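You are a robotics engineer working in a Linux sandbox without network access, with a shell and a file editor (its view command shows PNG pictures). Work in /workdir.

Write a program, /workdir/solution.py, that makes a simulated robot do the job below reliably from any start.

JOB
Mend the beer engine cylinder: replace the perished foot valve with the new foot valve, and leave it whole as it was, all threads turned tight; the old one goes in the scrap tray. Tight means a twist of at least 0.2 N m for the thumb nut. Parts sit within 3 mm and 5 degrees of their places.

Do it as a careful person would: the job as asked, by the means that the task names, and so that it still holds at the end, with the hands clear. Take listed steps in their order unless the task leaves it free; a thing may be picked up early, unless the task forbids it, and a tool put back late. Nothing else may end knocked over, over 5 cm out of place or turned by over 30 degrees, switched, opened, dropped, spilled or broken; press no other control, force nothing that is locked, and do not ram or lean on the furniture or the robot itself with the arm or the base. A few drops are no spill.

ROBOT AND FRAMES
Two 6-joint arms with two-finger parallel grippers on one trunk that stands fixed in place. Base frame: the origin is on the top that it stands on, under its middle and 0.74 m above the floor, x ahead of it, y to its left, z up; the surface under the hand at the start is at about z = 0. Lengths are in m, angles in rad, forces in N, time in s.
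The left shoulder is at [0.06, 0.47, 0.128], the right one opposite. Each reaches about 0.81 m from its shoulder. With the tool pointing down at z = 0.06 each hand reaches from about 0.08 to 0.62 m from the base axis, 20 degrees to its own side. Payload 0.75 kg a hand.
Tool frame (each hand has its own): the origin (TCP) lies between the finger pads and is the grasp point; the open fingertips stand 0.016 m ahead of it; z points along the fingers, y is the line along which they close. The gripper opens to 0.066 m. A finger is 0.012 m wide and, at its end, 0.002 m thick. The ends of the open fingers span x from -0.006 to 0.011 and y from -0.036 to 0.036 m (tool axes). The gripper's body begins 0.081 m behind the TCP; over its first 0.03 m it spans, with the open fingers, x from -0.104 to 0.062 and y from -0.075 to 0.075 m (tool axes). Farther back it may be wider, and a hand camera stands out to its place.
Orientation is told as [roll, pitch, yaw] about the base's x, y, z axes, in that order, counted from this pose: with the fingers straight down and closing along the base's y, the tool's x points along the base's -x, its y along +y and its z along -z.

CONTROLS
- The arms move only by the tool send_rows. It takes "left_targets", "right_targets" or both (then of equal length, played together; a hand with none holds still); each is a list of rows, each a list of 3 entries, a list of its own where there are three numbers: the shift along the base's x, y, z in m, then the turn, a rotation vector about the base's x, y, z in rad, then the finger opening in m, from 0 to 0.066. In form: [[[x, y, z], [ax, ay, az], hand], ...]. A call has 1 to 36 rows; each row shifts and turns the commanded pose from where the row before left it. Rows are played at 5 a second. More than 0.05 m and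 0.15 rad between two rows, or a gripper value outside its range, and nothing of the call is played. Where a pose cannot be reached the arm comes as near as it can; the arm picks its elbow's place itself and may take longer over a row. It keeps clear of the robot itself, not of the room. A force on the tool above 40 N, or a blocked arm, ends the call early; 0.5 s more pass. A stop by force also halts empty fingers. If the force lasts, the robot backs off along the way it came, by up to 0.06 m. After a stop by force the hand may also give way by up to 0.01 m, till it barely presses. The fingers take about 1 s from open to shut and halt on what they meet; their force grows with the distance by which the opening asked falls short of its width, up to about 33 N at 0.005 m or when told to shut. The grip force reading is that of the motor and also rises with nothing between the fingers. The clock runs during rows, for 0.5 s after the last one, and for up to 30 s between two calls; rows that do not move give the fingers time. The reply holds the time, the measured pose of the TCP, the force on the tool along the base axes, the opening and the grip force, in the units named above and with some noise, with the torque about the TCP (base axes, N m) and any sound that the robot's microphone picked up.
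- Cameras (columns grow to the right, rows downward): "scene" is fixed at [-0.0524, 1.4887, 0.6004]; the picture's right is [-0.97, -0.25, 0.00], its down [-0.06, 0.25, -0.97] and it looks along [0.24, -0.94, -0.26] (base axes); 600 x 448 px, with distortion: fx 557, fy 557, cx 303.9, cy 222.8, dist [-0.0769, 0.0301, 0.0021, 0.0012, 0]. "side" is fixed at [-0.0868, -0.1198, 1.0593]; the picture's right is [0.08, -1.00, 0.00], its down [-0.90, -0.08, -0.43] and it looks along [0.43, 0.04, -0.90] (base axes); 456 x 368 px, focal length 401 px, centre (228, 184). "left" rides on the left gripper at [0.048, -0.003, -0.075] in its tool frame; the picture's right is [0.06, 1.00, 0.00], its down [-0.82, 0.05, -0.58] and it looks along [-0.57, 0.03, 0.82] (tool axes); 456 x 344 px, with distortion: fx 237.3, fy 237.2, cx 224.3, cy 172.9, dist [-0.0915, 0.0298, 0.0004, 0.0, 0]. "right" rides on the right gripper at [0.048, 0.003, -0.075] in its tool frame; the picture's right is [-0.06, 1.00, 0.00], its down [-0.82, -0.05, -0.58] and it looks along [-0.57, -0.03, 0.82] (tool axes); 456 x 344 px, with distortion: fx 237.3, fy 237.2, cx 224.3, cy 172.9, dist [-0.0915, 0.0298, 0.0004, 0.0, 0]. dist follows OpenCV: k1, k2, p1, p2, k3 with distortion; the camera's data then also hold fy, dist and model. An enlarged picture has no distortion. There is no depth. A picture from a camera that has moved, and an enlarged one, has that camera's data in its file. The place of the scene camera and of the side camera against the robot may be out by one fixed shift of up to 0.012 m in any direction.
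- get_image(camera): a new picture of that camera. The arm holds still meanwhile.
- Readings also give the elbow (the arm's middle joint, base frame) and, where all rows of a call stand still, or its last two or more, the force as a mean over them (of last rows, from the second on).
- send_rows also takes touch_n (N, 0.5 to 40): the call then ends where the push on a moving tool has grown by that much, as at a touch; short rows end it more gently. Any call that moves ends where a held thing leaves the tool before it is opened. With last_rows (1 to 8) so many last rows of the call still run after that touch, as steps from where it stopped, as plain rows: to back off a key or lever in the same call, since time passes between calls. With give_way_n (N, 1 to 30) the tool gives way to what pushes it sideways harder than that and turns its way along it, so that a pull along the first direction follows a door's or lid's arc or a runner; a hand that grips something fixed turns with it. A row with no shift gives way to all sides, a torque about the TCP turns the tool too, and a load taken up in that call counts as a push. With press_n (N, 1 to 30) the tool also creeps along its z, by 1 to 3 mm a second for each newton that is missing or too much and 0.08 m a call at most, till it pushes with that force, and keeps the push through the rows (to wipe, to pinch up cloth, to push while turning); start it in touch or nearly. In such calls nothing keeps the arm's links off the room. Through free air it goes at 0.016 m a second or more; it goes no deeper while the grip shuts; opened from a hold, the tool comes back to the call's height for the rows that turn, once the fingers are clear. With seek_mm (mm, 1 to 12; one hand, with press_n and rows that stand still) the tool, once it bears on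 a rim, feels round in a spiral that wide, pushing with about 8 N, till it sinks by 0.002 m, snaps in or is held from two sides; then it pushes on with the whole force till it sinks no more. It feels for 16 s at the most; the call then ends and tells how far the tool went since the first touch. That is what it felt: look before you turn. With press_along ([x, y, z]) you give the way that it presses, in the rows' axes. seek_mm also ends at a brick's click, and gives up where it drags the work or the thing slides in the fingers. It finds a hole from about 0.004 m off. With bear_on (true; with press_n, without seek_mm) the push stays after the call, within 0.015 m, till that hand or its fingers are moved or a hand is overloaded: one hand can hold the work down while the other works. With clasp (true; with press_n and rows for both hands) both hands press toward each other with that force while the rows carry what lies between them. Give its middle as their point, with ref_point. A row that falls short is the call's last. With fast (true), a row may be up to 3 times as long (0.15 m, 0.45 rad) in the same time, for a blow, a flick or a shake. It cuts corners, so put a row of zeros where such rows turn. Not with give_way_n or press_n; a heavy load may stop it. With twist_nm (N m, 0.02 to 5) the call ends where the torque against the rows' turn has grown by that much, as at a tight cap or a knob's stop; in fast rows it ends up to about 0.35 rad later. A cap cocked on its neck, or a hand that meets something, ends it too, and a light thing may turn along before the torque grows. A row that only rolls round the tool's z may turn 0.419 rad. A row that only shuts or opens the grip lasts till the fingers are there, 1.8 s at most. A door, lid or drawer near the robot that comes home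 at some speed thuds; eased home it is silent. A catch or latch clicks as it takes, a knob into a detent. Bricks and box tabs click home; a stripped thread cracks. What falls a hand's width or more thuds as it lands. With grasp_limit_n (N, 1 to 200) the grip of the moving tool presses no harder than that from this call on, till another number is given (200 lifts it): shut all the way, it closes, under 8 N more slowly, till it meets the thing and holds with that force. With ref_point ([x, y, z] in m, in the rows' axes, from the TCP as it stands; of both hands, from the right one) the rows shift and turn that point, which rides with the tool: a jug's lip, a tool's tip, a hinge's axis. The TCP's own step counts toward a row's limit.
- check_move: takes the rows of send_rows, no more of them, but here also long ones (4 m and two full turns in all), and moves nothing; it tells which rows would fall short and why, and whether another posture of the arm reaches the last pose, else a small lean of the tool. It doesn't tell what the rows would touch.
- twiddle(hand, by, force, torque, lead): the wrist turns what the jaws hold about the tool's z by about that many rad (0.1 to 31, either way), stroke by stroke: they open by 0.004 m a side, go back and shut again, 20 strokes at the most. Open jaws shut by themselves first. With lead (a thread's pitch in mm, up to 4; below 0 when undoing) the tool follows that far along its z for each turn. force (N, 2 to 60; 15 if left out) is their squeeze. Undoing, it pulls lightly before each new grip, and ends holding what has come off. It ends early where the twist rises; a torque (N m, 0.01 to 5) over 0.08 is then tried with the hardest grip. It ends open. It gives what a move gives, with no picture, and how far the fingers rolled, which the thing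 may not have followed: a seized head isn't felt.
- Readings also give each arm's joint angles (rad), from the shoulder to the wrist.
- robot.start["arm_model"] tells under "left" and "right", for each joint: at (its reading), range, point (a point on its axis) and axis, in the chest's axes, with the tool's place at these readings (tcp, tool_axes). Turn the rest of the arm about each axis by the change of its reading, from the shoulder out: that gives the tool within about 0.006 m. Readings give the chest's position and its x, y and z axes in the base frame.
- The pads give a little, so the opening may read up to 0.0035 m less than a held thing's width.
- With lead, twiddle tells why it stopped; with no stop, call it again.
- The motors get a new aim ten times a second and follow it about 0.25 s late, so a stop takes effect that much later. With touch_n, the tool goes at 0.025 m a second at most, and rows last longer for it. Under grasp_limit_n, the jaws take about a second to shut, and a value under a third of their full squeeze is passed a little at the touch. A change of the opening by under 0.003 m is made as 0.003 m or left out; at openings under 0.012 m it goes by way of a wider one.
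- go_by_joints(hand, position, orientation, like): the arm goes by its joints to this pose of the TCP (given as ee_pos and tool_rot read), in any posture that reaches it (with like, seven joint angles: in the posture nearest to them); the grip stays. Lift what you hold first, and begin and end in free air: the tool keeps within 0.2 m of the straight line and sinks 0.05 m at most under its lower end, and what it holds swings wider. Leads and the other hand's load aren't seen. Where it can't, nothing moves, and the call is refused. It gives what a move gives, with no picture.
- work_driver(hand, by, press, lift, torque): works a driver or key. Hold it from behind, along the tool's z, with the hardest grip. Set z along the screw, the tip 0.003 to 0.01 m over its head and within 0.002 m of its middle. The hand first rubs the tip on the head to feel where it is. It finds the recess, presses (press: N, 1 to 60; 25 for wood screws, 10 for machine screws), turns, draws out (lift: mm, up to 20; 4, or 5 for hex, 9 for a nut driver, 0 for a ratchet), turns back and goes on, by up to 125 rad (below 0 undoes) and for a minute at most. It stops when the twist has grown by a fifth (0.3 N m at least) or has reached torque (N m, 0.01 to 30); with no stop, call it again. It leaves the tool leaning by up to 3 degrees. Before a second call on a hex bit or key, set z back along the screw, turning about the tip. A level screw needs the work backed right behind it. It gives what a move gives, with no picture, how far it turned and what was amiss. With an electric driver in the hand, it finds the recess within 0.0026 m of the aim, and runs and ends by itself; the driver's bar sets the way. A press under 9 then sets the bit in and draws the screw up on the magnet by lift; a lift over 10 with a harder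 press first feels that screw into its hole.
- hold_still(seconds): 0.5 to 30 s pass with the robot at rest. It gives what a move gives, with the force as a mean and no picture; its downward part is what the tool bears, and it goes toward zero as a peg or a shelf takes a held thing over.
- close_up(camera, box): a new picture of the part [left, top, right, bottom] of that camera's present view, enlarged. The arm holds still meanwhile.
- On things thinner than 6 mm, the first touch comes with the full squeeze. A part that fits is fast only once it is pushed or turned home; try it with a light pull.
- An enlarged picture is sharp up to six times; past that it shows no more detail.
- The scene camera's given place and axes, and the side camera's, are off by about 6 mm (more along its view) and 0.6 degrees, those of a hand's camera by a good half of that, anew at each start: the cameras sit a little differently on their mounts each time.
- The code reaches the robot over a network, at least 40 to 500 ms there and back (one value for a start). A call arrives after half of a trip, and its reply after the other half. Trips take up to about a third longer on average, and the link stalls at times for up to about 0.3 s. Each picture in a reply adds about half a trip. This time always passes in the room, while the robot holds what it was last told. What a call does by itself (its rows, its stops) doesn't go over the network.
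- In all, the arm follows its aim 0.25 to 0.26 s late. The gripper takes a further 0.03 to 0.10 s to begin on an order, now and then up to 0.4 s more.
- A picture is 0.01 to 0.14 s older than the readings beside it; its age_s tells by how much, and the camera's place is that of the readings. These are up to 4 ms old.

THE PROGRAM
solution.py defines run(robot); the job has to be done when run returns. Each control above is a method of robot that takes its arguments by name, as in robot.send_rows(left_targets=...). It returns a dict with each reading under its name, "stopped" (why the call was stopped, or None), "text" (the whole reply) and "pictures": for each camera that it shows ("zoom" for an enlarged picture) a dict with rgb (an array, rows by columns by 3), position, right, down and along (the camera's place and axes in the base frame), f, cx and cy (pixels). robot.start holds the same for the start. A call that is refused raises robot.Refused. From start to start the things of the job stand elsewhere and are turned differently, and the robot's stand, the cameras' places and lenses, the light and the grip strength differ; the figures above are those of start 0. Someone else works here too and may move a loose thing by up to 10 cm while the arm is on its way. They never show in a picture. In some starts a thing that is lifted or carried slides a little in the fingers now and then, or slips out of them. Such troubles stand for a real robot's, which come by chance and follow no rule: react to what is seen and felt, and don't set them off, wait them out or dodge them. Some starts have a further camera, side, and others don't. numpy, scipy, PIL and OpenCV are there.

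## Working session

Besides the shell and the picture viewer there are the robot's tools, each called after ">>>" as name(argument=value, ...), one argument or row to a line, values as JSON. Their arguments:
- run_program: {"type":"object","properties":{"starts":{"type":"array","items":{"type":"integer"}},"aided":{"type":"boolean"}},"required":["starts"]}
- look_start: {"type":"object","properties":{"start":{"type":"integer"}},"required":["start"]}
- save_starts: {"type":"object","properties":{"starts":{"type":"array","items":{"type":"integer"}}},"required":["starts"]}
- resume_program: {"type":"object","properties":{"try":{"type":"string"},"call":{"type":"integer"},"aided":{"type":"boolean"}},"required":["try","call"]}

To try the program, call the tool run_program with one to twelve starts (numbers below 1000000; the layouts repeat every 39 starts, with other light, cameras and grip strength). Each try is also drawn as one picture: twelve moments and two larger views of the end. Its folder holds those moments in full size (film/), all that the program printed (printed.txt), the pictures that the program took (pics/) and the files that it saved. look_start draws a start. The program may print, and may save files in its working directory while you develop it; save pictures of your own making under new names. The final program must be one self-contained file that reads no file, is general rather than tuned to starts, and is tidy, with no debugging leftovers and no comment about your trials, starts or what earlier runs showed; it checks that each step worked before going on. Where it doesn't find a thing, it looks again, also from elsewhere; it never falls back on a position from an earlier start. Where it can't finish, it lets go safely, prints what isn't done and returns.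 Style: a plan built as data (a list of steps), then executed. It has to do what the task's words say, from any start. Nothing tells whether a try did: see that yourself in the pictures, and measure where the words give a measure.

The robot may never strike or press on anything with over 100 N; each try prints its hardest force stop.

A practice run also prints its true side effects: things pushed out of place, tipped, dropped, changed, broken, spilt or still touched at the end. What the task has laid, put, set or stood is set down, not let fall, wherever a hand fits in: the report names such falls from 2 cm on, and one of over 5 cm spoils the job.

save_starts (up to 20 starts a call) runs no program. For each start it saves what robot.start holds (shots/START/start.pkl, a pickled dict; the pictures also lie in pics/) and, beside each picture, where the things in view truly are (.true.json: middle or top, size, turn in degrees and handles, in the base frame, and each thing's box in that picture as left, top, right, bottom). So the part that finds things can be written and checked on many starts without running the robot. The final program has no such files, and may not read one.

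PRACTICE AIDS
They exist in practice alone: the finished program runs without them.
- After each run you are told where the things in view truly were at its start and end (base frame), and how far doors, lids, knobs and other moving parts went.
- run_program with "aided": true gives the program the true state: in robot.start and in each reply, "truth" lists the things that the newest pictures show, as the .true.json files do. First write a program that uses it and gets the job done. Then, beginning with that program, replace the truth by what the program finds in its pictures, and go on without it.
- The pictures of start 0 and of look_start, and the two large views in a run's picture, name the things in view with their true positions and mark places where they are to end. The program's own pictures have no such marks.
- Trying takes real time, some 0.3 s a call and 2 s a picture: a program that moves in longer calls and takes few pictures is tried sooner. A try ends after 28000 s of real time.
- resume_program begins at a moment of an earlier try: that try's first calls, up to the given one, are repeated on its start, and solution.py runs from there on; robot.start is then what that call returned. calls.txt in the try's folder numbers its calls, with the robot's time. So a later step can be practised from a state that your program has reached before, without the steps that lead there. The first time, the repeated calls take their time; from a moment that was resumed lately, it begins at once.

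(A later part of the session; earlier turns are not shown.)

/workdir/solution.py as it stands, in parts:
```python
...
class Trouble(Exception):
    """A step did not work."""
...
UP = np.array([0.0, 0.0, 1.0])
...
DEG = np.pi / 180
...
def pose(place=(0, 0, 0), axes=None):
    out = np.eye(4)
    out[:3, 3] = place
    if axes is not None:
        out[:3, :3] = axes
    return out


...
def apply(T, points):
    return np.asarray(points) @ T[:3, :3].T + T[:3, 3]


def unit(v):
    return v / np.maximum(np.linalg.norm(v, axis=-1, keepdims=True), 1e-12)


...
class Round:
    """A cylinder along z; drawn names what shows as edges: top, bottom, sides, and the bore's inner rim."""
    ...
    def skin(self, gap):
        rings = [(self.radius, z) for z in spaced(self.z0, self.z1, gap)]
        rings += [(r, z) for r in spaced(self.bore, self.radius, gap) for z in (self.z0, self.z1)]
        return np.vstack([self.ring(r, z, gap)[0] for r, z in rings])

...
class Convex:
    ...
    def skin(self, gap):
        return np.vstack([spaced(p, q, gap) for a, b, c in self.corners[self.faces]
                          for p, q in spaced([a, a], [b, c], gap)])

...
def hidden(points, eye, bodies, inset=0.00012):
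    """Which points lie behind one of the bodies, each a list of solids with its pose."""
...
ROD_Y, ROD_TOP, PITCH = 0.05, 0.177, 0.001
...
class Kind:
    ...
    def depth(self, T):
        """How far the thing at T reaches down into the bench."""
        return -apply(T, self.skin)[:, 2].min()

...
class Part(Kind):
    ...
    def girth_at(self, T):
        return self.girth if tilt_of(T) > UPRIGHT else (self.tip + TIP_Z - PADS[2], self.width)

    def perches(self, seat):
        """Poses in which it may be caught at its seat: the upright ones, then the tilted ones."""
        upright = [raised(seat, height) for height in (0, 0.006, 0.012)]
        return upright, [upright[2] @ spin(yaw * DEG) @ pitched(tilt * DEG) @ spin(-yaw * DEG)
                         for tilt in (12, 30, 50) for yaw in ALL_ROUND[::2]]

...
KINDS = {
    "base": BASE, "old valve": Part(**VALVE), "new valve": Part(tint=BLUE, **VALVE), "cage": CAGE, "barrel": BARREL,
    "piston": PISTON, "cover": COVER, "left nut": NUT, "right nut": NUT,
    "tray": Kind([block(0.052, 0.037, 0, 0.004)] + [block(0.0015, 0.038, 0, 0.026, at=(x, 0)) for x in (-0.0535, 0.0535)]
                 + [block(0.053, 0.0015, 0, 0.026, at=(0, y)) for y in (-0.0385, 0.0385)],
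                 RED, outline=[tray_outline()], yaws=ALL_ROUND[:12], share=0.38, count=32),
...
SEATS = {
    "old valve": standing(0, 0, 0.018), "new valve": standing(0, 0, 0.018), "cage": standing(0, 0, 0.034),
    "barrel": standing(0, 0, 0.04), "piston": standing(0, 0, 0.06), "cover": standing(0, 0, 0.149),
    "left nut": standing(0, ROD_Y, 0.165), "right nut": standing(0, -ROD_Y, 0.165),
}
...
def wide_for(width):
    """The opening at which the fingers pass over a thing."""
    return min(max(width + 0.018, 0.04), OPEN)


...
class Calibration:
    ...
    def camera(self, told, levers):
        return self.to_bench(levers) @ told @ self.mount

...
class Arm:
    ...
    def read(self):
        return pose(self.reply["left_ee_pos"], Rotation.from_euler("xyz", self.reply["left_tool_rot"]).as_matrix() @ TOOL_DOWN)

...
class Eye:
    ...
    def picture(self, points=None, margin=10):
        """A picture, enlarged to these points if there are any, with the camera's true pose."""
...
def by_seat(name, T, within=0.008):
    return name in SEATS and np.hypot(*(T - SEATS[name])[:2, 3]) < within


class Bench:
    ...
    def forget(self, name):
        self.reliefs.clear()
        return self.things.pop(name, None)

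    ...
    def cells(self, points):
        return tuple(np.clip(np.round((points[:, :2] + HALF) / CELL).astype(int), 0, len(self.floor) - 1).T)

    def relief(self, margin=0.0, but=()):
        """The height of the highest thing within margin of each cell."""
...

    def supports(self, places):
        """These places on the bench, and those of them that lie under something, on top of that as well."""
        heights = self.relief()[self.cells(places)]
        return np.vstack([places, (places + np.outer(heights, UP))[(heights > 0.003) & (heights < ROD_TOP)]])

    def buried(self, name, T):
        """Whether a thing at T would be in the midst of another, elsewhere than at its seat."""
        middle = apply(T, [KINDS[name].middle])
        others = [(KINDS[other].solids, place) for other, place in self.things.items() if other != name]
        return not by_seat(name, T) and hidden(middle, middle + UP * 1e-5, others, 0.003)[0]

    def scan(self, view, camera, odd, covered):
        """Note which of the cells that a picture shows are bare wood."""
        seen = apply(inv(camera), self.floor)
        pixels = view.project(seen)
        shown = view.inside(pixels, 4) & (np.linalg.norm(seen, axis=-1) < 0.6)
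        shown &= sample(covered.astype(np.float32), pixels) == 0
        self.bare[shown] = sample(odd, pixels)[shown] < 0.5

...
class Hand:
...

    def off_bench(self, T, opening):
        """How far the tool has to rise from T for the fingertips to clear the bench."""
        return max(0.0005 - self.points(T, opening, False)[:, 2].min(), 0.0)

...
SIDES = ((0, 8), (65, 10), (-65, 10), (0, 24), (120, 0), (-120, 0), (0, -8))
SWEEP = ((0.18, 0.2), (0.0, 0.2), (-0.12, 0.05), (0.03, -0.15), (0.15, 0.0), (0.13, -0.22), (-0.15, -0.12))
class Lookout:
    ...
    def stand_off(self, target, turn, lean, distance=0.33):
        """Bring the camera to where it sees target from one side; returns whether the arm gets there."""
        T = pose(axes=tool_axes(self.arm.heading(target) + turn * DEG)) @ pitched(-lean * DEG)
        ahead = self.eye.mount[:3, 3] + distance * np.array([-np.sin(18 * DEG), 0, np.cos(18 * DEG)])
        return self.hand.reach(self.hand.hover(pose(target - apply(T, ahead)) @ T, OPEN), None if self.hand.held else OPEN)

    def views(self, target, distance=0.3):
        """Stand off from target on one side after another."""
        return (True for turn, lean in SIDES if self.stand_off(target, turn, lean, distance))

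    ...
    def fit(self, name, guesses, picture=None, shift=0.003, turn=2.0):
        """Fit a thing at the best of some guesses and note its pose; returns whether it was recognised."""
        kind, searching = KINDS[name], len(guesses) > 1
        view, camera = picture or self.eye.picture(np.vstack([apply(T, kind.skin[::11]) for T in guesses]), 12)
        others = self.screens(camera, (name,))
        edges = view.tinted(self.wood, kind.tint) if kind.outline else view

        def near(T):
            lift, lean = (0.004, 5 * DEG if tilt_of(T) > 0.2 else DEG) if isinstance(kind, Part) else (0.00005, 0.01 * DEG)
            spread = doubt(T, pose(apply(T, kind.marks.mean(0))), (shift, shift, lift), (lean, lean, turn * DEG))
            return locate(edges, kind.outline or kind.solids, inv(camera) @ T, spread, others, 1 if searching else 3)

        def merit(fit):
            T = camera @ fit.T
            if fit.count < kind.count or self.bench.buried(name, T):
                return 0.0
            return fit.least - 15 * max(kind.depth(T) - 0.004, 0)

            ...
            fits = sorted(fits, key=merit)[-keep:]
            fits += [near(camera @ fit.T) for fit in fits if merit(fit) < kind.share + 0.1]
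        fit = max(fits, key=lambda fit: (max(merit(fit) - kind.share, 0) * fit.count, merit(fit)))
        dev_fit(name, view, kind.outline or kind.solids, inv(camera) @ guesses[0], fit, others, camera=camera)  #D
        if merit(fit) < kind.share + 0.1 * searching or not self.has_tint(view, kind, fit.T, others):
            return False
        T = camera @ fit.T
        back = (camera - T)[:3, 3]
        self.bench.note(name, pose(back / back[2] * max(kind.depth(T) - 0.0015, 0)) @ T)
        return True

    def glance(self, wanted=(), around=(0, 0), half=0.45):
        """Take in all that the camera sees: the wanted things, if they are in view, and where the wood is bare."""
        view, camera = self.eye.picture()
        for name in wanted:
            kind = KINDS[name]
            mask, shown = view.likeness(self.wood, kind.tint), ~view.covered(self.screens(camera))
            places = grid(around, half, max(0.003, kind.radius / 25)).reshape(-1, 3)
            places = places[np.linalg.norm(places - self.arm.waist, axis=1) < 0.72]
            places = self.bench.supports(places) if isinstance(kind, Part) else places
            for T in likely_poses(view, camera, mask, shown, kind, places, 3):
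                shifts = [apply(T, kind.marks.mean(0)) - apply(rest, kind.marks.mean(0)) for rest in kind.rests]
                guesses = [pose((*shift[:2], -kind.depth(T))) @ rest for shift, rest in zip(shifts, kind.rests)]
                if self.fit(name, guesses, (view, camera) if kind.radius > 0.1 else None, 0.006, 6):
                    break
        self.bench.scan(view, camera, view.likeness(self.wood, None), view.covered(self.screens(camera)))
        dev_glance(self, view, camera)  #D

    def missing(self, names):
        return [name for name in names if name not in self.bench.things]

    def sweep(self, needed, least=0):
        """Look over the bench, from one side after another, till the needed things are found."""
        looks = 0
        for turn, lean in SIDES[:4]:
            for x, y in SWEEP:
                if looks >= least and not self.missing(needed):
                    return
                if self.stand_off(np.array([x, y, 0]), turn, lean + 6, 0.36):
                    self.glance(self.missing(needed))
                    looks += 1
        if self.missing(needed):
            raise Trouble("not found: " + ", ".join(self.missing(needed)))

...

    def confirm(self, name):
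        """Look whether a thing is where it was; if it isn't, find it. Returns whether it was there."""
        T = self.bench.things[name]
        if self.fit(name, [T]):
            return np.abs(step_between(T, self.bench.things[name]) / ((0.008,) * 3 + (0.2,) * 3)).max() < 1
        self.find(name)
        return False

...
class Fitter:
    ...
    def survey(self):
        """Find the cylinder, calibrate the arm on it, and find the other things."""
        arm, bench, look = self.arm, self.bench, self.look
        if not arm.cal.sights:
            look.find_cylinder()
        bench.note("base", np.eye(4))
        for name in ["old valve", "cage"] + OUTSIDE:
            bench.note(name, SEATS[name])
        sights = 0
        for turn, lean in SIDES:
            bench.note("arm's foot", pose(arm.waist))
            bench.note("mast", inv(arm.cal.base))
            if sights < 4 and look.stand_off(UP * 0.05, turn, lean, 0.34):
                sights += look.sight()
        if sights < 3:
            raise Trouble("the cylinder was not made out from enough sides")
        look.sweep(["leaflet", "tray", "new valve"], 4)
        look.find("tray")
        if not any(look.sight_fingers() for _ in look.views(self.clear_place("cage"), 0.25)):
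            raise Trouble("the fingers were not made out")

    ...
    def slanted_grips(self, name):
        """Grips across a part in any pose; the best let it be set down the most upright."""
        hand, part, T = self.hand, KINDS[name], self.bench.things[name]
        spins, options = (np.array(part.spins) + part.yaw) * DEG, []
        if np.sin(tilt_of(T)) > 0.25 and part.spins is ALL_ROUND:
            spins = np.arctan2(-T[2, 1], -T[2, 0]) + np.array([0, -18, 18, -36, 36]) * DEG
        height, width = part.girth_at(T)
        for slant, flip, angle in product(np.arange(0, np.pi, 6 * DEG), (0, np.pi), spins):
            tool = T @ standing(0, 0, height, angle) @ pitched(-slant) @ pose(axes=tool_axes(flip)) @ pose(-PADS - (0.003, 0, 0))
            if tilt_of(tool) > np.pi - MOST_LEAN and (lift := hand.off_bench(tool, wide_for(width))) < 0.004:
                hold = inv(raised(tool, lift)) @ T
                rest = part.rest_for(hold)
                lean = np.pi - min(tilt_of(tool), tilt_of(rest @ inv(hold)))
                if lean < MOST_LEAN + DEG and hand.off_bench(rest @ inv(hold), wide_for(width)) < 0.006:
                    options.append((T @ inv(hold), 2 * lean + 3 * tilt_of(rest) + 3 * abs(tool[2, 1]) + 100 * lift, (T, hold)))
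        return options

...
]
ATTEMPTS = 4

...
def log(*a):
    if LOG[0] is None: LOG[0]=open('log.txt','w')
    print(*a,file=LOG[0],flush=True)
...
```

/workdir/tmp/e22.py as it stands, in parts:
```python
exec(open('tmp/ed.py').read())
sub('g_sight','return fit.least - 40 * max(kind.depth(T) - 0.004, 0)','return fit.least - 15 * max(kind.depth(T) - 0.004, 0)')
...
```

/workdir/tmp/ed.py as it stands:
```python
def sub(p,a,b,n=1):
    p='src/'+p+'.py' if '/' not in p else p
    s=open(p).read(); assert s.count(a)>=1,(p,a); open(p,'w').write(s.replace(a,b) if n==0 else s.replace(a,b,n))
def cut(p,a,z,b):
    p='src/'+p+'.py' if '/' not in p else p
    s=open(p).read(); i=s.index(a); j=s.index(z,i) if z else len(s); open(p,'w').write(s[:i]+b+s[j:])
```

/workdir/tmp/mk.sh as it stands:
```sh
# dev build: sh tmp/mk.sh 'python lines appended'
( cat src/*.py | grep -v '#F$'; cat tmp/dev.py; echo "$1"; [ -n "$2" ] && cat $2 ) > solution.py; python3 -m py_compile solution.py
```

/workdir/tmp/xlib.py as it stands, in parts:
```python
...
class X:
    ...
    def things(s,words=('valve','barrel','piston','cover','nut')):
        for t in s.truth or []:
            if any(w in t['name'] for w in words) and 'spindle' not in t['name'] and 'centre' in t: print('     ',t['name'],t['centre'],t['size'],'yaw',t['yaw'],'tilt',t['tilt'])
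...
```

>>> run_program(
  starts=[6,10,36,37],
)

```text
start 6: the program ran to its end; ended at 230 s after 126 calls; force stops 0; side effects: none; picture: runs/035_start6/film.png
truly, at the start (base frame, m): foot valve middle [0.463, 0.183, 0.017], turned 37.0 degrees; steel barrel middle [0.301, 0.167, 0.097], turned -97.0 degrees; piston middle [0.301, 0.167, 0.136], turned -97.0 degrees; top cover middle [0.301, 0.167, 0.165], turned -97.0 degrees; thumb nut middle [0.307, 0.217, 0.172], turned -97.0 degrees; thumb nut middle [0.295, 0.118, 0.172], turned -97.0 degrees; scrap tray top [0.31, -0.036, 0.004], turned -127.0 degrees; leaflet middle [0.557, -0.387, 0.133], turned -97.0 degrees; tasting glass middle [0.342, -0.648, 0.035], turned 83.0 degrees; valve spindle middle [0.329, -0.239, 0.043], turned 83.0 degrees; coil spring middle [0.271, -0.232, 0.037], turned 83.0 degrees; measure badge middle [0.335, -0.183, 0.022], turned -97.0 degrees; sealing ring middle [0.278, -0.174, 0.033], turned 83.0 degrees; leaflet middle [0.618, 0.13, 0.133], turned -97.0 degrees; scrap tray middle [0.31, -0.036, 0.013], turned -127.0 degrees
truly, at the end (base frame, m): foot valve middle [0.463, 0.183, 0.017], turned 37.0 degrees; valve cage middle [0.301, 0.167, 0.047], turned -97.0 degrees; steel barrel middle [0.301, 0.167, 0.098], turned -97.0 degrees; piston middle [0.301, 0.167, 0.136], turned -97.0 degrees; top cover middle [0.301, 0.167, 0.165], turned -97.0 degrees; thumb nut middle [0.094, 0.347, 0.012], turned 139.0 degrees; thumb nut middle [0.295, 0.118, 0.172], turned -97.0 degrees; scrap tray top [0.31, -0.036, 0.004], turned -127.0 degrees; leaflet middle [0.557, -0.387, 0.133], turned -97.0 degrees; tasting glass middle [0.342, -0.648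, 0.035], turned 83.0 degrees; valve spindle middle [0.329, -0.239, 0.043], turned 83.0 degrees; coil spring middle [0.271, -0.232, 0.037], turned 83.0 degrees; measure badge middle [0.335, -0.183, 0.022], turned -97.0 degrees; sealing ring middle [0.278, -0.174, 0.033], turned 83.0 degrees
Trouble while trying to take off the left nut: injected drop
Trouble while trying to take off the left nut: the hand has no room at the left nut
Trouble while trying to take off the left nut: the hand has no room at the left nut
Trouble while trying to take off the left nut: the hand has no room at the left nut
Not done: take off the left nut; take off the right nut; take off the cover; take out the piston; take off the barrel; take out the valve cage; put the perished valve in the scrap tray; fit the new valve; put back the valve cage; put back the barrel; put back the piston; put back the cover; run the left nut down; run the right nut down; tighten the nuts; make sure that the cylinder is whole; make sure that the perished valve is in the scrap tray; take the hand clear

start 10: the program ran to its end; ended at 468 s after 269 calls; force stops 0; side effects: none; picture: runs/035_start10/film.png
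truly, at the start (base frame, m): foot valve middle [0.373, 0.349, 0.017], turned -88.0 degrees; valve cage middle [0.303, 0.171, 0.047], turned -84.0 degrees; steel barrel middle [0.303, 0.171, 0.097], turned -84.0 degrees; piston middle [0.303, 0.171, 0.136], turned -84.0 degrees; top cover middle [0.303, 0.171, 0.165], turned -84.0 degrees; thumb nut middle [0.298, 0.221, 0.172], turned -84.0 degrees; thumb nut middle [0.309, 0.121, 0.172], turned -84.0 degrees; scrap tray top [0.429, -0.028, 0.004], turned -156.0 degrees; tasting glass middle [0.353, -0.634, 0.035], turned 96.0 degrees; tasting glass middle [0.44, -0.624, 0.035], turned 96.0 degrees; coil spring middle [0.365, -0.225, 0.037], turned 96.0 degrees; tasting glass middle [0.528, -0.614, 0.035], turned 96.0 degrees; valve spindle middle [0.422, -0.218, 0.043], turned 96.0 degrees; sealing ring middle [0.358, -0.167, 0.033], turned 96.0 degrees; red miniature middle [0.536, -0.699, 0.053], turned -84.0 degrees; measure badge middle [0.416, -0.163, 0.022], turned -84.0 degrees
truly, at the end (base frame, m): foot valve middle [0.373, 0.349, 0.017], turned -88.0 degrees; valve cage middle [0.303, 0.171, 0.047], turned -84.0 degrees; steel barrel middle [0.303, 0.171, 0.098], turned -84.0 degrees; piston middle [0.303, 0.171, 0.136], turned -84.0 degrees; top cover middle [0.303, 0.171, 0.165], turned -84.0 degrees; thumb nut middle [0.1, 0.16, 0.007], turned 29.0 degrees; thumb nut middle [0.108, 0.226, 0.007], turned -105.0 degrees; scrap tray top [0.429, -0.028, 0.004], turned -156.0 degrees; tasting glass middle [0.353, -0.634, 0.035], turned 96.0 degrees; tasting glass middle [0.44, -0.624, 0.035], turned 96.0 degrees; coil spring middle [0.365, -0.225, 0.037], turned 96.0 degrees; valve spindle middle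 [0.422, -0.218, 0.043], turned 96.0 degrees; tasting glass middle [0.528, -0.614, 0.035], turned 96.0 degrees; scrap tray middle [0.429, -0.028, 0.013], turned -156.0 degrees; sealing ring middle [0.358, -0.167, 0.033], turned 96.0 degrees; red miniature middle [0.536, -0.699, 0.053], turned -84.0 degrees
Trouble while trying to take off the left nut: injected drop
Trouble while trying to take off the right nut: injected drop

start 36: the program ran to its end; ended at 452 s after 273 calls; force stops 0; side effects: none; picture: runs/035_start36/film.png
truly, at the start (base frame, m): foot valve middle [0.402, 0.105, 0.017], turned -64.0 degrees; valve cage middle [0.294, 0.2, 0.047], turned -85.0 degrees; steel barrel middle [0.294, 0.2, 0.097], turned -85.0 degrees; piston middle [0.294, 0.2, 0.136], turned -85.0 degrees; top cover middle [0.294, 0.2, 0.165], turned -85.0 degrees; thumb nut middle [0.289, 0.25, 0.172], turned -85.0 degrees; thumb nut middle [0.299, 0.15, 0.172], turned -85.0 degrees; scrap tray top [0.33, -0.007, 0.004], turned -59.0 degrees; tasting glass middle [0.329, -0.605, 0.035], turned 95.0 degrees; tasting glass middle [0.416, -0.597, 0.035], turned 95.0 degrees; tasting glass middle [0.504, -0.589, 0.035], turned 95.0 degrees; coil spring middle [0.348, -0.197, 0.037], turned 95.0 degrees; valve spindle middle [0.406, -0.191, 0.043], turned 95.0 degrees; leaflet middle [0.607, 0.234, 0.133], turned -86.0 degrees; sealing ring middle [0.343, -0.139, 0.033], turned 95.0 degrees
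truly, at the end (base frame, m): foot valve middle [0.402, 0.105, 0.017], turned -64.0 degrees; valve cage middle [0.294, 0.2, 0.047], turned -85.0 degrees; steel barrel middle [0.294, 0.2, 0.098], turned -85.0 degrees; piston middle [0.294, 0.2, 0.136], turned -85.0 degrees; top cover middle [0.294, 0.2, 0.165], turned -85.0 degrees; thumb nut middle [0.073, 0.168, 0.007], turned 164.0 degrees; thumb nut middle [0.096, 0.231, 0.007], turned -80.0 degrees; scrap tray top [0.33, -0.007, 0.004], turned -59.0 degrees; tasting glass middle [0.329, -0.605, 0.035], turned 95.0 degrees; scrap tray middle [0.33, -0.007, 0.013], turned -59.0 degrees; tasting glass middle [0.416, -0.597, 0.035], turned 95.0 degrees; tasting glass middle [0.504, -0.589, 0.035], turned 95.0 degrees; coil spring middle [0.348, -0.197, 0.037], turned 95.0 degrees; valve spindle middle [0.406, -0.191, 0.043], turned 95.0 degrees; sealing ring middle [0.343, -0.139, 0.033], turned 95.0 degrees
Trouble while trying to take off the left nut: injected drop
Trouble while trying to take off the left nut: the arm was stopped (stopped in row 12 (left hand): the held thing left the tool; the commanded pose is now the measured one)
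Trouble while trying to take off the right nut: injected drop

start 37: the program ran to its end; ended at 344 s after 219 calls; force stops 0; side effects: none; picture: runs/035_start37/film.png
truly, at the start (base frame, m): foot valve middle [0.208, 0.278, 0.017], turned -159.0 degrees; valve cage middle [0.288, 0.177, 0.047], turned -92.0 degrees; steel barrel middle [0.288, 0.177, 0.097], turned -92.0 degrees; piston middle [0.288, 0.176, 0.136], turned -92.0 degrees; top cover middle [0.288, 0.177, 0.165], turned -92.0 degrees; thumb nut middle [0.29, 0.226, 0.172], turned -92.0 degrees; thumb nut middle [0.287, 0.127, 0.172], turned -92.0 degrees; scrap tray top [0.416, 0.208, 0.004], turned 164.0 degrees; tasting glass middle [0.309, -0.63, 0.035], turned 88.0 degrees; tasting glass middle [0.221, -0.627, 0.035], turned 88.0 degrees; tasting glass middle [0.397, -0.633, 0.035], turned 88.0 degrees; valve spindle middle [0.35, -0.226, 0.043], turned 88.0 degrees; coil spring middle [0.292, -0.224, 0.037], turned 88.0 degrees; red miniature middle [0.393, -0.718, 0.053], turned -92.0 degrees; leaflet middle [0.589, -0.354, 0.133], turned -92.0 degrees; scrap tray middle [0.416, 0.208, 0.013], turned 164.0 degrees
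truly, at the end (base frame, m): foot valve middle [0.208, 0.278, 0.017], turned -159.0 degrees; valve cage middle [0.288, 0.177, 0.047], turned -92.0 degrees; steel barrel middle [0.288, 0.177, 0.098], turned -92.0 degrees; piston middle [0.288, 0.176, 0.136], turned -92.0 degrees; top cover middle [0.288, 0.177, 0.165], turned -92.0 degrees; thumb nut middle [0.279, 0.214, 0.172], turned -63.0 degrees; thumb nut middle [0.093, 0.168, 0.007], turned -69.0 degrees; scrap tray top [0.416, 0.208, 0.004], turned 164.0 degrees; scrap tray middle [0.416, 0.208, 0.013], turned 164.0 degrees; tasting glass middle [0.309, -0.63, 0.035], turned 88.0 degrees; tasting glass middle [0.221, -0.627, 0.035], turned 88.0 degrees; tasting glass middle [0.397, -0.633, 0.035], turned 88.0 degrees; valve spindle middle [0.35, -0.226, 0.043], turned 88.0 degrees; coil spring middle [0.292, -0.224, 0.037], turned 88.0 degrees; sealing ring middle [0.294, -0.166, 0.033], turned 88.0 degrees; red miniature middle [0.393, -0.718, 0.053], turned -92.0 degrees
Trouble while trying to take off the left nut: injected drop
Trouble while trying to take off the right nut: injected drop
```

```bash
cd /workdir && for r in 37 6; do sed -n '/INJECTED/,/STEP 3/p' runs/035_start$r/log.txt | grep -v "rack\|glance\|lowered\|^      \[" | sed 's/  */ /g; s/\[ /[/g; s/ \]/]/g; s/share //; s/ d \[[^]]*\] \[[^]]*\]//' | cut -c1-150 | head -24; echo; done;  for r in 10 36; do sed -n '/INJECTED/,$p' runs/035_start$r/log.txt | grep "_nut\]\|DROP" | sed 's/  */ /g; s/\[ /[/g; s/ \]/]/g; s/share //; s/ d \[[^]]*\] \[[^]]*\]//' | cut -c1-150 | head -24; echo; done
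```

```text
INJECTED DROP left nut
TROUBLE injected drop t 146.4 call 94 at [-21.4 27.4 247.] ['unscrew:1795', 'put_by:1623', 'set_down:1599', 'travel:1247', 'reach:1243', 'go:943', 'dr
 DROPPED left nut [-21.6 27. 226.9]
 find left nut
 [022_left_nut] 0.11/0.06 n 84 at [-31.4 19.7 14.2] tilt 91.8 yaw 60.1
 [023_left_nut] 0.32/0.20 n 128 at [-32.9 74. 17.2] tilt 97.4 yaw -0.9
 [024_left_nut] 0.70/0.68 n 147 at [-86. 100.4 33.1] tilt 2.4 yaw 0.0
 choose room 0.02 yaw 105.0 lean [0. -0.] at [-86.1 100.9 52.6]
STEP 3 take off the right nut t=162 call 103 cpu 22
INJECTED DROP right nut
TROUBLE injected drop t 248.6 call 153 at [-110.2 -10.1 134.4] ['unscrew:1795', 'put_by:1623', 'set_down:1599', 'travel:1247', 'reach:1243', 'go:943',
 DROPPED right nut [-111.4 -9.2 115.4]
 find right nut
 [030_right_nut] 0.02/0.02 n 128 at [-111.3 -9.4 12.2] tilt 89.4 yaw 29.5
 [031_right_nut] 0.26/0.20 n 133 at [-56.7 31.7 27.6] tilt 92.3 yaw 30.4
 [032_right_nut] 0.71/0.68 n 215 at [-188.2 55.1 10.7] tilt 178.4 yaw 180.0
 choose room 0.028 yaw -90.0 lean [43.6 -0.] at [-188. 46. 12.9]
 [040_right_nut] 0.55/0.53 n 455 at [-188.2 55.8 10.5] tilt 178.3 yaw 180.0
 grip at t=288 off [-0.5 0.6 1.1] [-0.4 -0.3 -0.2] F [-3.9, 2.1, 20.0] Tz 0.04 o 42.7 q5 -0.14
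 shut on right nut: 24.0
 choose room 0.028 yaw 135.0 lean [34. 34.4] at [-182.3 -21.6 21.5]
 [041_held] 0.53/0.47 n 480 at [5.6 0.2 6.1] tilt 44.2 yaw -90.4
 bears t=301 off [0. 0.6 0.2] [-0.3 0. 0.3] F [1.5, -1.8, 7.4] Tz -0.02 o 24.0 q5 -2.89
 [042_right_nut] 0.58/0.54 n 450 at [-183.9 -22.1 11.3] tilt 88.4 yaw 45.4

INJECTED DROP left nut
TROUBLE injected drop t 145.4 call 81 at [-0.3 155.9 125.6] ['unscrew:1795', 'put_by:1623', 'set_down:1599', 'travel:1247', 'reach:1243', 'go:943', 'd
 DROPPED left nut [-0.9 155.7 106.]
 find left nut
 [026_left_nut] 0.04/0.04 n 133 at [-1.7 156. 12.5] tilt 89.6 yaw -119.4
 [027_left_nut] 0.30/0.26 n 155 at [24.4 79.2 15.4] tilt 96.4 yaw 121.0
 [028_left_nut] 0.27/0.27 n 104 at [138.6 149. 13.5] tilt 90.0 yaw -59.5
 [029_left_nut] 0.22/0.15 n 77 at [150.6 238.9 17.6] tilt 84.9 yaw -154.3
 [031_left_nut] 0.10/0.09 n 135 at [-1.9 155.4 14.4] tilt 91.6 yaw 59.7
 [032_left_nut] 0.33/0.26 n 73 at [139.7 145. 14.3] tilt 88.8 yaw 89.4
 [033_left_nut] 0.73/0.55 n 82 at [16.3 48.5 39.9] tilt 89.0 yaw 90.4
TROUBLE the hand has no room at the left nut t 184.4 call 105 at [-40.5 105.3 198.9] ['unscrew:1797', 'park:1659', 'stand_up:1645', 'take_anyhow:1632'
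TROUBLE the hand has no room at the left nut t 199.8 call 114 at [-41.5 104.7 198.9] ['unscrew:1797', 'park:1659', 'stand_up:1645', 'take_anyhow:1632'
TROUBLE the hand has no room at the left nut t 218.4 call 125 at [-45.3 99.8 199.3] ['unscrew:1797', 'park:1659', 'stand_up:1645', 'take_anyhow:1632',

INJECTED DROP left nut
 DROPPED left nut [-120.2 6.8 88.1]
 [025_left_nut] 0.41/0.35 n 76 at [-121.4 42.1 5.8] tilt 80.4 yaw 62.5
 [026_left_nut] 0.76/0.72 n 223 at [-116.1 50.1 10.5] tilt 178.4 yaw -180.0
 [034_left_nut] 0.59/0.56 n 440 at [-117.3 51.1 11.5] tilt 177.9 yaw 180.0
 [036_left_nut] 0.51/0.47 n 473 at [-196.2 2. 10.8] tilt 88.5 yaw 29.7
 [042_left_nut] 0.53/0.49 n 259 at [-196.7 0.9 11.8] tilt 89.8 yaw 31.2
 [044_left_nut] 0.58/0.56 n 236 at [-203. 11.9 -3.2] tilt 0.7 yaw 14.9
 [049_right_nut] 0.63/0.57 n 279 at [-0.1 -50.2 164.4] tilt 0.4 yaw -0.0
INJECTED DROP right nut
 DROPPED right nut [-86.8 -43.6 126.2]
 [050_right_nut] 0.35/0.14 n 108 at [-51. -61.3 24.1] tilt 89.0 yaw 23.1
 [051_right_nut] 0.73/0.67 n 212 at [-158.6 6.9 10.2] tilt 178.1 yaw -180.0
 [059_right_nut] 0.63/0.60 n 426 at [-159. 8.7 11.1] tilt 179.8 yaw -180.0
 [061_right_nut] 0.47/0.46 n 465 at [-279.2 39.6 11.3] tilt 90.5 yaw 46.8
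 [069_right_nut] 0.53/0.50 n 268 at [-278. 40.2 11.6] tilt 91.2 yaw 21.3
 [071_right_nut] 0.58/0.56 n 262 at [-188. 76.5 -2.7] tilt 1.8 yaw -89.8

INJECTED DROP left nut
 DROPPED left nut [-42.4 -37.2 196.3]
 [025_left_nut] 0.44/0.39 n 134 at [-59.1 -29.3 10.] tilt 77.4 yaw 92.0
 [026_left_nut] 0.75/0.69 n 221 at [-59.3 -22.8 11.5] tilt 178.6 yaw -180.0
 [035_left_nut] 0.72/0.69 n 218 at [-61.6 -21.7 13.3] tilt 176.3 yaw 180.0
 [037_left_nut] 0.56/0.52 n 449 at [-242.9 0.8 11.5] tilt 88.1 yaw -52.0
 [043_left_nut] 0.53/0.50 n 266 at [-243. 0.6 12.] tilt 91.6 yaw 142.8
 DROPPED left nut [-217.7 -18.3 50.9]
 [044_left_nut] 0.77/0.73 n 134 at [-222.9 -13.1 -2.1] tilt 1.0 yaw 0.0
 [048_right_nut] 0.57/0.55 n 257 at [0. -49.4 165.1] tilt 1.7 yaw -0.0
INJECTED DROP right nut
 DROPPED right nut [-149.5 -59.7 54.5]
 [049_right_nut] 0.14/0.09 n 138 at [-147.2 -39.2 7.5] tilt 87.4 yaw 89.9
 [050_right_nut] 0.72/0.69 n 227 at [-150.4 -19.3 9.6] tilt 178.5 yaw -180.0
 [058_right_nut] 0.61/0.59 n 434 at [-151.1 -17.7 11.8] tilt 177.9 yaw -180.0
 [060_right_nut] 0.49/0.46 n 468 at [-294.4 5.4 11.6] tilt 89.0 yaw -77.1
 [067_right_nut] 0.54/0.53 n 261 at [-293.6 5.5 11.8] tilt 91.3 yaw -78.2
 [069_right_nut] 0.58/0.57 n 263 at [-195.5 47.8 -1.4] tilt 1.5 yaw -90.1
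```

```bash
cd /workdir && cat > tmp/e23.py <<'EOF'
exec(open('tmp/ed.py').read())
cut('e_bench','    def supports','    def scan','''    def ledges(self):
        """The places on other things where a fallen part may come to lie."""
        tops = (("cover", 0.016, (0, 0.04, 0)), ("base", 0.034, (0, 0.04, 0)), ("tray", 0.004, (0.022, 0, 0)))
        return [apply(self.things[name], UP * height + side * np.array(aside))
                for name, height, aside in tops if name in self.things for side in (1, -1)]

    def sunk(self, name, T):
        """How deep a thing at T would reach into what it lies on."""
        lowest = -KINDS[name].depth(T)
        top = self.relief(0.0, (name,))[self.cells(apply(T, [KINDS[name].middle]))][0]
        return (top if 0 < top < lowest + 0.01 and not by_seat(name, T) else 0) - lowest

    def mistaken(self, name, T, eye):
        """Whether what is seen at T, away from its seat, is another thing: it is inside that, or in line with its axis."""
        middle = apply(T, [KINDS[name].middle])
        others = [(KINDS[other], place) for other, place in self.things.items() if other != name]
        axes = [([Round(0.005, 0, 2 * kind.middle[2])], place) for kind, place in others if isinstance(kind, Part)]
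        inside = hidden(middle, middle + UP * 1e-5, [(kind.solids, place) for kind, place in others], 0.003)
        return not by_seat(name, T) and (inside[0] or name in SEATS and hidden(2 * middle - eye, eye, axes)[0])

''')
sub('g_sight','''            if fit.count < kind.count or self.bench.buried(name, T):''','''            if fit.count < kind.count or searching and self.bench.mistaken(name, T, camera[:3, 3]):''')
sub('g_sight','max(kind.depth(T) - 0.004, 0)','max(self.bench.sunk(name, T) - 0.004, 0)')
sub('g_sight','max(kind.depth(T) - 0.0015, 0)','max(self.bench.sunk(name, T) - 0.0015, 0)')
sub('g_sight','''            places = self.bench.supports(places) if isinstance(kind, Part) else places
''','')
sub('g_sight','pose((*shift[:2], -kind.depth(T)))','pose(shift * (1, 1, 0))')
cut('g_sight','    def sweep(self','    def confirm','''    def overviews(self):
        """Stand off from one stretch of the bench after another, and again from other sides."""
        return (True for (turn, lean), (x, y) in product(SIDES[:4], SWEEP)
                if self.stand_off(np.array([x, y, 0]), turn, lean + 6, 0.36))

    def sweep(self, needed):
        """Look over the bench till the needed things are found."""
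        for looks, _ in enumerate(self.overviews(), 1):
            self.glance(self.missing(needed))
            if looks >= 4 and not self.missing(needed):
                return
        raise Trouble("not found: " + ", ".join(self.missing(needed)))

    def searches(self, name, last):
        """Look for a thing step by step: at its seat, toppled where it last was, round about, then all over the bench."""
        kind, seated = KINDS[name], by_seat(name, last, 0.03)
        place = apply(last, kind.middle) * (1, 1, 0)
        ledges = [ledge for ledge in self.bench.ledges() if np.hypot(*(ledge - place)[:2]) < 0.09 and kind.radius < 0.03]
        for _ in self.views(place + UP * min(last[2, 3], ROD_TOP) / 2 * (np.hypot(*place[:2]) < 0.1)):
            for guesses in kind.perches(SEATS[name]) if seated else ():
                yield self.fit(name, guesses, None, 0.004, 6)
            yield self.fit(name, [pose((last - rest)[:3, 3] * (1, 1, 0)) @ rest for rest in kind.rests], None, 0.005, 6)
            yield self.glance([name], place, 0.3)
            for ledge in () if kind.tall else ledges:
                yield self.fit(name, [pose(ledge) @ rest for rest in kind.rests], None, 0.009, 6)
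        for _ in self.overviews():
            yield self.glance([name])

    def borne_out(self, name):
        """Whether a thing that has just been found is also seen there from another side, if the arm reaches one."""
        T, seen = self.bench.things[name], []
        middle = apply(T, KINDS[name].middle)
        first = unit((self.arm.tool @ self.eye.mount)[:3, 3] - middle)
        for _ in self.views(middle):
            if unit((self.arm.tool @ self.eye.mount)[:3, 3] - middle) @ first < np.cos(15 * DEG):
                seen.append(self.fit(name, [T]))
                if seen[-1] or len(seen) > 3:
                    break
        return any(seen) or not seen

    def find(self, name):
        """Find a thing that is not where it was."""
        self.bench.forget(name)
        log(f"   find {name}")  #D
        for _ in self.searches(name, self.bench.last[name]):
            T = self.bench.things.get(name)
            if T is not None and (KINDS[name].tint or by_seat(name, T) or self.borne_out(name)):
                return
            self.bench.forget(name)
        raise Trouble(f"the {name} was not found")

''')
sub('g_sight','''        view, camera = picture or self.eye.picture(np.vstack([apply(T, kind.skin[::11]) for T in guesses]), 12)''','''        view, camera = picture or self.eye.picture(np.vstack([apply(T, kind.skin[::11]) for T in guesses]), max(12, 2400 * shift))''')
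sub('f_hand','''    def off_bench(self, T, opening):
        """How far the tool has to rise from T for the fingertips to clear the bench."""
        return max(0.0005 - self''','''    def off_bench(self, T, opening, level=0.0):
        """How far the tool has to rise from T for the fingertips to clear the bench, or a higher level."""
        return max(level + 0.0005 - self''')
sub('h_work','''        height, width = part.girth_at(T)
''','''        (height, width), level = part.girth_at(T), 0.002 - part.depth(T) if part.depth(T) < -0.002 else 0.0
''')
sub('h_work','(lift := hand.off_bench(tool, wide_for(width)))','(lift := hand.off_bench(tool, wide_for(width), level))')
sub('h_work','"new valve"], 4)','"new valve"])')
sub('i_plan','ATTEMPTS = 4','ATTEMPTS = 6')
EOF
python3 tmp/e23.py; sh tmp/mk.sh 'LAST=4; DROPS={6:{2:0.6,3:0.1},38:{2:0.15,3:0.05},0:{2:0.05,3:0.2},37:{2:0.05,3:0.12}}' tmp/drop.py; python3 -m pyflakes solution.py 2>/dev/null | head
```

```text
(no output)
```

>>> run_program(
  starts=[6,38,0,37],
)

```text
start 6: the program ran to its end; ended at 244 s after 144 calls; force stops 0; side effects: none; picture: runs/036_start6/film.png
truly, at the start (base frame, m): foot valve middle [0.463, 0.183, 0.017], turned 37.0 degrees; steel barrel middle [0.301, 0.167, 0.097], turned -97.0 degrees; piston middle [0.301, 0.167, 0.136], turned -97.0 degrees; top cover middle [0.301, 0.167, 0.165], turned -97.0 degrees; thumb nut middle [0.307, 0.217, 0.172], turned -97.0 degrees; thumb nut middle [0.295, 0.118, 0.172], turned -97.0 degrees; scrap tray top [0.31, -0.036, 0.004], turned -127.0 degrees; leaflet middle [0.557, -0.387, 0.133], turned -97.0 degrees; tasting glass middle [0.342, -0.648, 0.035], turned 83.0 degrees; valve spindle middle [0.329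, -0.239, 0.043], turned 83.0 degrees; coil spring middle [0.271, -0.232, 0.037], turned 83.0 degrees; measure badge middle [0.335, -0.183, 0.022], turned -97.0 degrees; sealing ring middle [0.278, -0.174, 0.033], turned 83.0 degrees; leaflet middle [0.618, 0.13, 0.133], turned -97.0 degrees; scrap tray middle [0.31, -0.036, 0.013], turned -127.0 degrees
truly, at the end (base frame, m): foot valve middle [0.463, 0.183, 0.017], turned 37.0 degrees; valve cage middle [0.301, 0.167, 0.047], turned -97.0 degrees; steel barrel middle [0.301, 0.167, 0.098], turned -97.0 degrees; piston middle [0.301, 0.167, 0.136], turned -97.0 degrees; top cover middle [0.301, 0.167, 0.165], turned -97.0 degrees; thumb nut middle [0.313, 0.258, 0.012], turned 116.0 degrees; thumb nut middle [0.295, 0.118, 0.172], turned -97.0 degrees; scrap tray top [0.31, -0.036, 0.004], turned -127.0 degrees; leaflet middle [0.557, -0.387, 0.133], turned -97.0 degrees; tasting glass middle [0.342, -0.648, 0.035], turned 83.0 degrees; valve spindle middle [0.329, -0.239, 0.043], turned 83.0 degrees; coil spring middle [0.271, -0.232, 0.037], turned 83.0 degrees; measure badge middle [0.335, -0.183, 0.022], turned -97.0 degrees; sealing ring middle [0.278, -0.174, 0.033], turned 83.0 degrees
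Trouble while trying to take off the left nut: injected drop
Trouble while trying to take off the left nut: the hand has no room at the left nut
Trouble while trying to take off the left nut: the hand has no room at the left nut
Trouble while trying to take off the left nut: the hand has no room at the left nut
Trouble while trying to take off the left nut: the hand has no room at the left nut
Trouble while trying to take off the left nut: the hand has no room at the left nut
Not done: take off the left nut; take off the right nut; take off the cover; take out the piston; take off the barrel; take out the valve cage; put the perished valve in the scrap tray; fit the new valve; put back the valve cage; put back the barrel; put back the piston; put back the cover; run the left nut down; run the right nut down; tighten the nuts; make sure that the cylinder is whole; make sure that the perished valve is in the scrap tray; take the hand clear

start 38: the program ran to its end; ended at 520 s after 287 calls; force stops 0; side effects: none; picture: runs/036_start38/film.png
truly, at the start (base frame, m): foot valve middle [0.266, 0.305, 0.017], turned -33.0 degrees; valve cage middle [0.21, 0.188, 0.047], turned -85.0 degrees; steel barrel middle [0.21, 0.188, 0.097], turned -85.0 degrees; piston middle [0.21, 0.188, 0.136], turned -85.0 degrees; top cover middle [0.21, 0.188, 0.165], turned -85.0 degrees; thumb nut middle [0.206, 0.237, 0.172], turned -85.0 degrees; thumb nut middle [0.214, 0.138, 0.172], turned -85.0 degrees; scrap tray top [0.342, 0.024, 0.004], turned -142.0 degrees; leaflet middle [0.505, 0.297, 0.133], turned -84.0 degrees; tasting glass middle [0.326, -0.611, 0.035], turned 95.0 degrees; tasting glass middle [0.238, -0.618, 0.035], turned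 95.0 degrees; tasting glass middle [0.413, -0.603, 0.035], turned 95.0 degrees; red miniature middle [0.419, -0.688, 0.053], turned -85.0 degrees; valve spindle middle [0.319, -0.205, 0.043], turned 95.0 degrees; coil spring middle [0.261, -0.21, 0.037], turned 95.0 degrees; leaflet middle [0.571, -0.304, 0.133], turned -85.0 degrees
truly, at the end (base frame, m): foot valve middle [0.266, 0.305, 0.017], turned -33.0 degrees; valve cage middle [0.21, 0.188, 0.047], turned -85.0 degrees; steel barrel middle [0.21, 0.188, 0.098], turned -85.0 degrees; piston middle [0.21, 0.188, 0.136], turned -85.0 degrees; top cover middle [0.21, 0.188, 0.165], turned -85.0 degrees; thumb nut middle [0.279, 0.398, 0.007], turned 68.0 degrees; thumb nut middle [0.291, 0.519, 0.007], turned -48.0 degrees; scrap tray top [0.342, 0.024, 0.004], turned -142.0 degrees; leaflet middle [0.505, 0.297, 0.133], turned -84.0 degrees; tasting glass middle [0.326, -0.611, 0.035], turned 95.0 degrees; tasting glass middle [0.238, -0.618, 0.035], turned 95.0 degrees; tasting glass middle [0.413, -0.603, 0.035], turned 95.0 degrees; red miniature middle [0.419, -0.688, 0.053], turned -85.0 degrees; valve spindle middle [0.319, -0.205, 0.043], turned 95.0 degrees; coil spring middle [0.261, -0.21, 0.037], turned 95.0 degrees; leaflet middle [0.571, -0.304, 0.133], turned -85.0 degrees
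Trouble while trying to take off the left nut: injected drop
Trouble while trying to take off the right nut: injected drop

start 0: the program ran to its end; ended at 341 s after 195 calls; force stops 0; side effects: none; picture: runs/036_start0/film.png
truly, at the start (base frame, m): foot valve middle [0.47, 0.219, 0.017], turned 52.0 degrees; steel barrel middle [0.3, 0.162, 0.097], turned -94.0 degrees; piston middle [0.3, 0.161, 0.136], turned -94.0 degrees; top cover middle [0.3, 0.162, 0.165], turned -94.0 degrees; thumb nut middle [0.304, 0.211, 0.172], turned -94.0 degrees; thumb nut middle [0.296, 0.112, 0.172], turned -94.0 degrees; scrap tray top [0.414, 0.114, 0.004], turned 49.0 degrees; tasting glass middle [0.285, -0.645, 0.035], turned 86.0 degrees; tasting glass middle [0.373, -0.652, 0.035], turned 86.0 degrees; tasting glass middle [0.197, -0.638, 0.035], turned 86.0 degrees; valve spindle middle [0.344, -0.243, 0.043], turned 86.0 degrees; coil spring middle [0.286, -0.239, 0.037], turned 86.0 degrees; leaflet middle [0.577, -0.382, 0.133], turned -94.0 degrees; red miniature middle [0.365, -0.736, 0.053], turned -94.0 degrees; scrap tray middle [0.414, 0.114, 0.013], turned 49.0 degrees; sealing ring middle [0.29, -0.181, 0.033], turned 86.0 degrees
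truly, at the end (base frame, m): foot valve middle [0.47, 0.219, 0.017], turned 52.0 degrees; valve cage middle [0.3, 0.162, 0.047], turned -94.0 degrees; steel barrel middle [0.3, 0.161, 0.098], turned -94.0 degrees; piston middle [0.3, 0.161, 0.136], turned -94.0 degrees; top cover middle [0.3, 0.161, 0.165], turned -94.0 degrees; thumb nut middle [0.309, 0.183, 0.179], turned 62.0 degrees; thumb nut middle [0.296, 0.112, 0.172], turned -94.0 degrees; scrap tray top [0.414, 0.114, 0.004], turned 49.0 degrees; tasting glass middle [0.285, -0.645, 0.035], turned 86.0 degrees; tasting glass middle [0.373, -0.652, 0.035], turned 86.0 degrees; tasting glass middle [0.197, -0.638, 0.035], turned 86.0 degrees; valve spindle middle [0.344, -0.243, 0.043], turned 86.0 degrees; coil spring middle [0.286, -0.239, 0.037], turned 86.0 degrees; leaflet middle [0.577, -0.382, 0.133], turned -94.0 degrees; red miniature middle [0.365, -0.736, 0.053], turned -94.0 degrees; sealing ring middle [0.29, -0.181, 0.033], turned 86.0 degrees
Trouble while trying to take off the left nut: injected drop
Trouble while trying to take off the left nut: the hand has no room at the left nut
Trouble while trying to take off the left nut: the hand has no room at the left nut
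Trouble while trying to take off the left nut: the hand has no room at the left nut
Trouble while trying to take off the left nut: the hand has no room at the left nut
Trouble while trying to take off the left nut: the hand has no room at the left nut
Not done: take off the left nut; take off the right nut; take off the cover; take out the piston; take off the barrel; take out the valve cage; put the perished valve in the scrap tray; fit the new valve; put back the valve cage; put back the barrel; put back the piston; put back the cover; run the left nut down; run the right nut down; tighten the nuts; make sure that the cylinder is whole; make sure that the perished valve is in the scrap tray; take the hand clear

start 37: the program ran to its end; ended at 369 s after 212 calls; force stops 0; side effects: none; picture: runs/036_start37/film.png
truly, at the start (base frame, m): foot valve middle [0.208, 0.278, 0.017], turned -159.0 degrees; valve cage middle [0.288, 0.177, 0.047], turned -92.0 degrees; steel barrel middle [0.288, 0.177, 0.097], turned -92.0 degrees; piston middle [0.288, 0.176, 0.136], turned -92.0 degrees; top cover middle [0.288, 0.177, 0.165], turned -92.0 degrees; thumb nut middle [0.29, 0.226, 0.172], turned -92.0 degrees; thumb nut middle [0.287, 0.127, 0.172], turned -92.0 degrees; scrap tray top [0.416, 0.208, 0.004], turned 164.0 degrees; tasting glass middle [0.309, -0.63, 0.035], turned 88.0 degrees; tasting glass middle [0.221, -0.627, 0.035], turned 88.0 degrees; tasting glass middle [0.397, -0.633, 0.035], turned 88.0 degrees; valve spindle middle [0.35, -0.226, 0.043], turned 88.0 degrees; coil spring middle [0.292, -0.224, 0.037], turned 88.0 degrees; red miniature middle [0.393, -0.718, 0.053], turned -92.0 degrees; leaflet middle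 [0.589, -0.354, 0.133], turned -92.0 degrees; scrap tray middle [0.416, 0.208, 0.013], turned 164.0 degrees
truly, at the end (base frame, m): foot valve middle [0.208, 0.278, 0.017], turned -159.0 degrees; valve cage middle [0.288, 0.177, 0.047], turned -92.0 degrees; steel barrel middle [0.288, 0.177, 0.098], turned -92.0 degrees; piston middle [0.288, 0.176, 0.136], turned -92.0 degrees; top cover middle [0.288, 0.177, 0.165], turned -92.0 degrees; thumb nut middle [0.148, 0.183, 0.007], turned -73.0 degrees; thumb nut middle [0.163, 0.004, 0.007], turned 93.0 degrees; scrap tray top [0.416, 0.208, 0.004], turned 164.0 degrees; tasting glass middle [0.309, -0.63, 0.035], turned 88.0 degrees; tasting glass middle [0.221, -0.627, 0.035], turned 88.0 degrees; scrap tray middle [0.416, 0.208, 0.013], turned 164.0 degrees; tasting glass middle [0.397, -0.633, 0.035], turned 88.0 degrees; valve spindle middle [0.35, -0.226, 0.043], turned 88.0 degrees; coil spring middle [0.292, -0.224, 0.037], turned 88.0 degrees; red miniature middle [0.393, -0.718, 0.053], turned -92.0 degrees; leaflet middle [0.589, -0.354, 0.133], turned -92.0 degrees
Trouble while trying to take off the left nut: injected drop
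Trouble while trying to take off the right nut: injected drop
```

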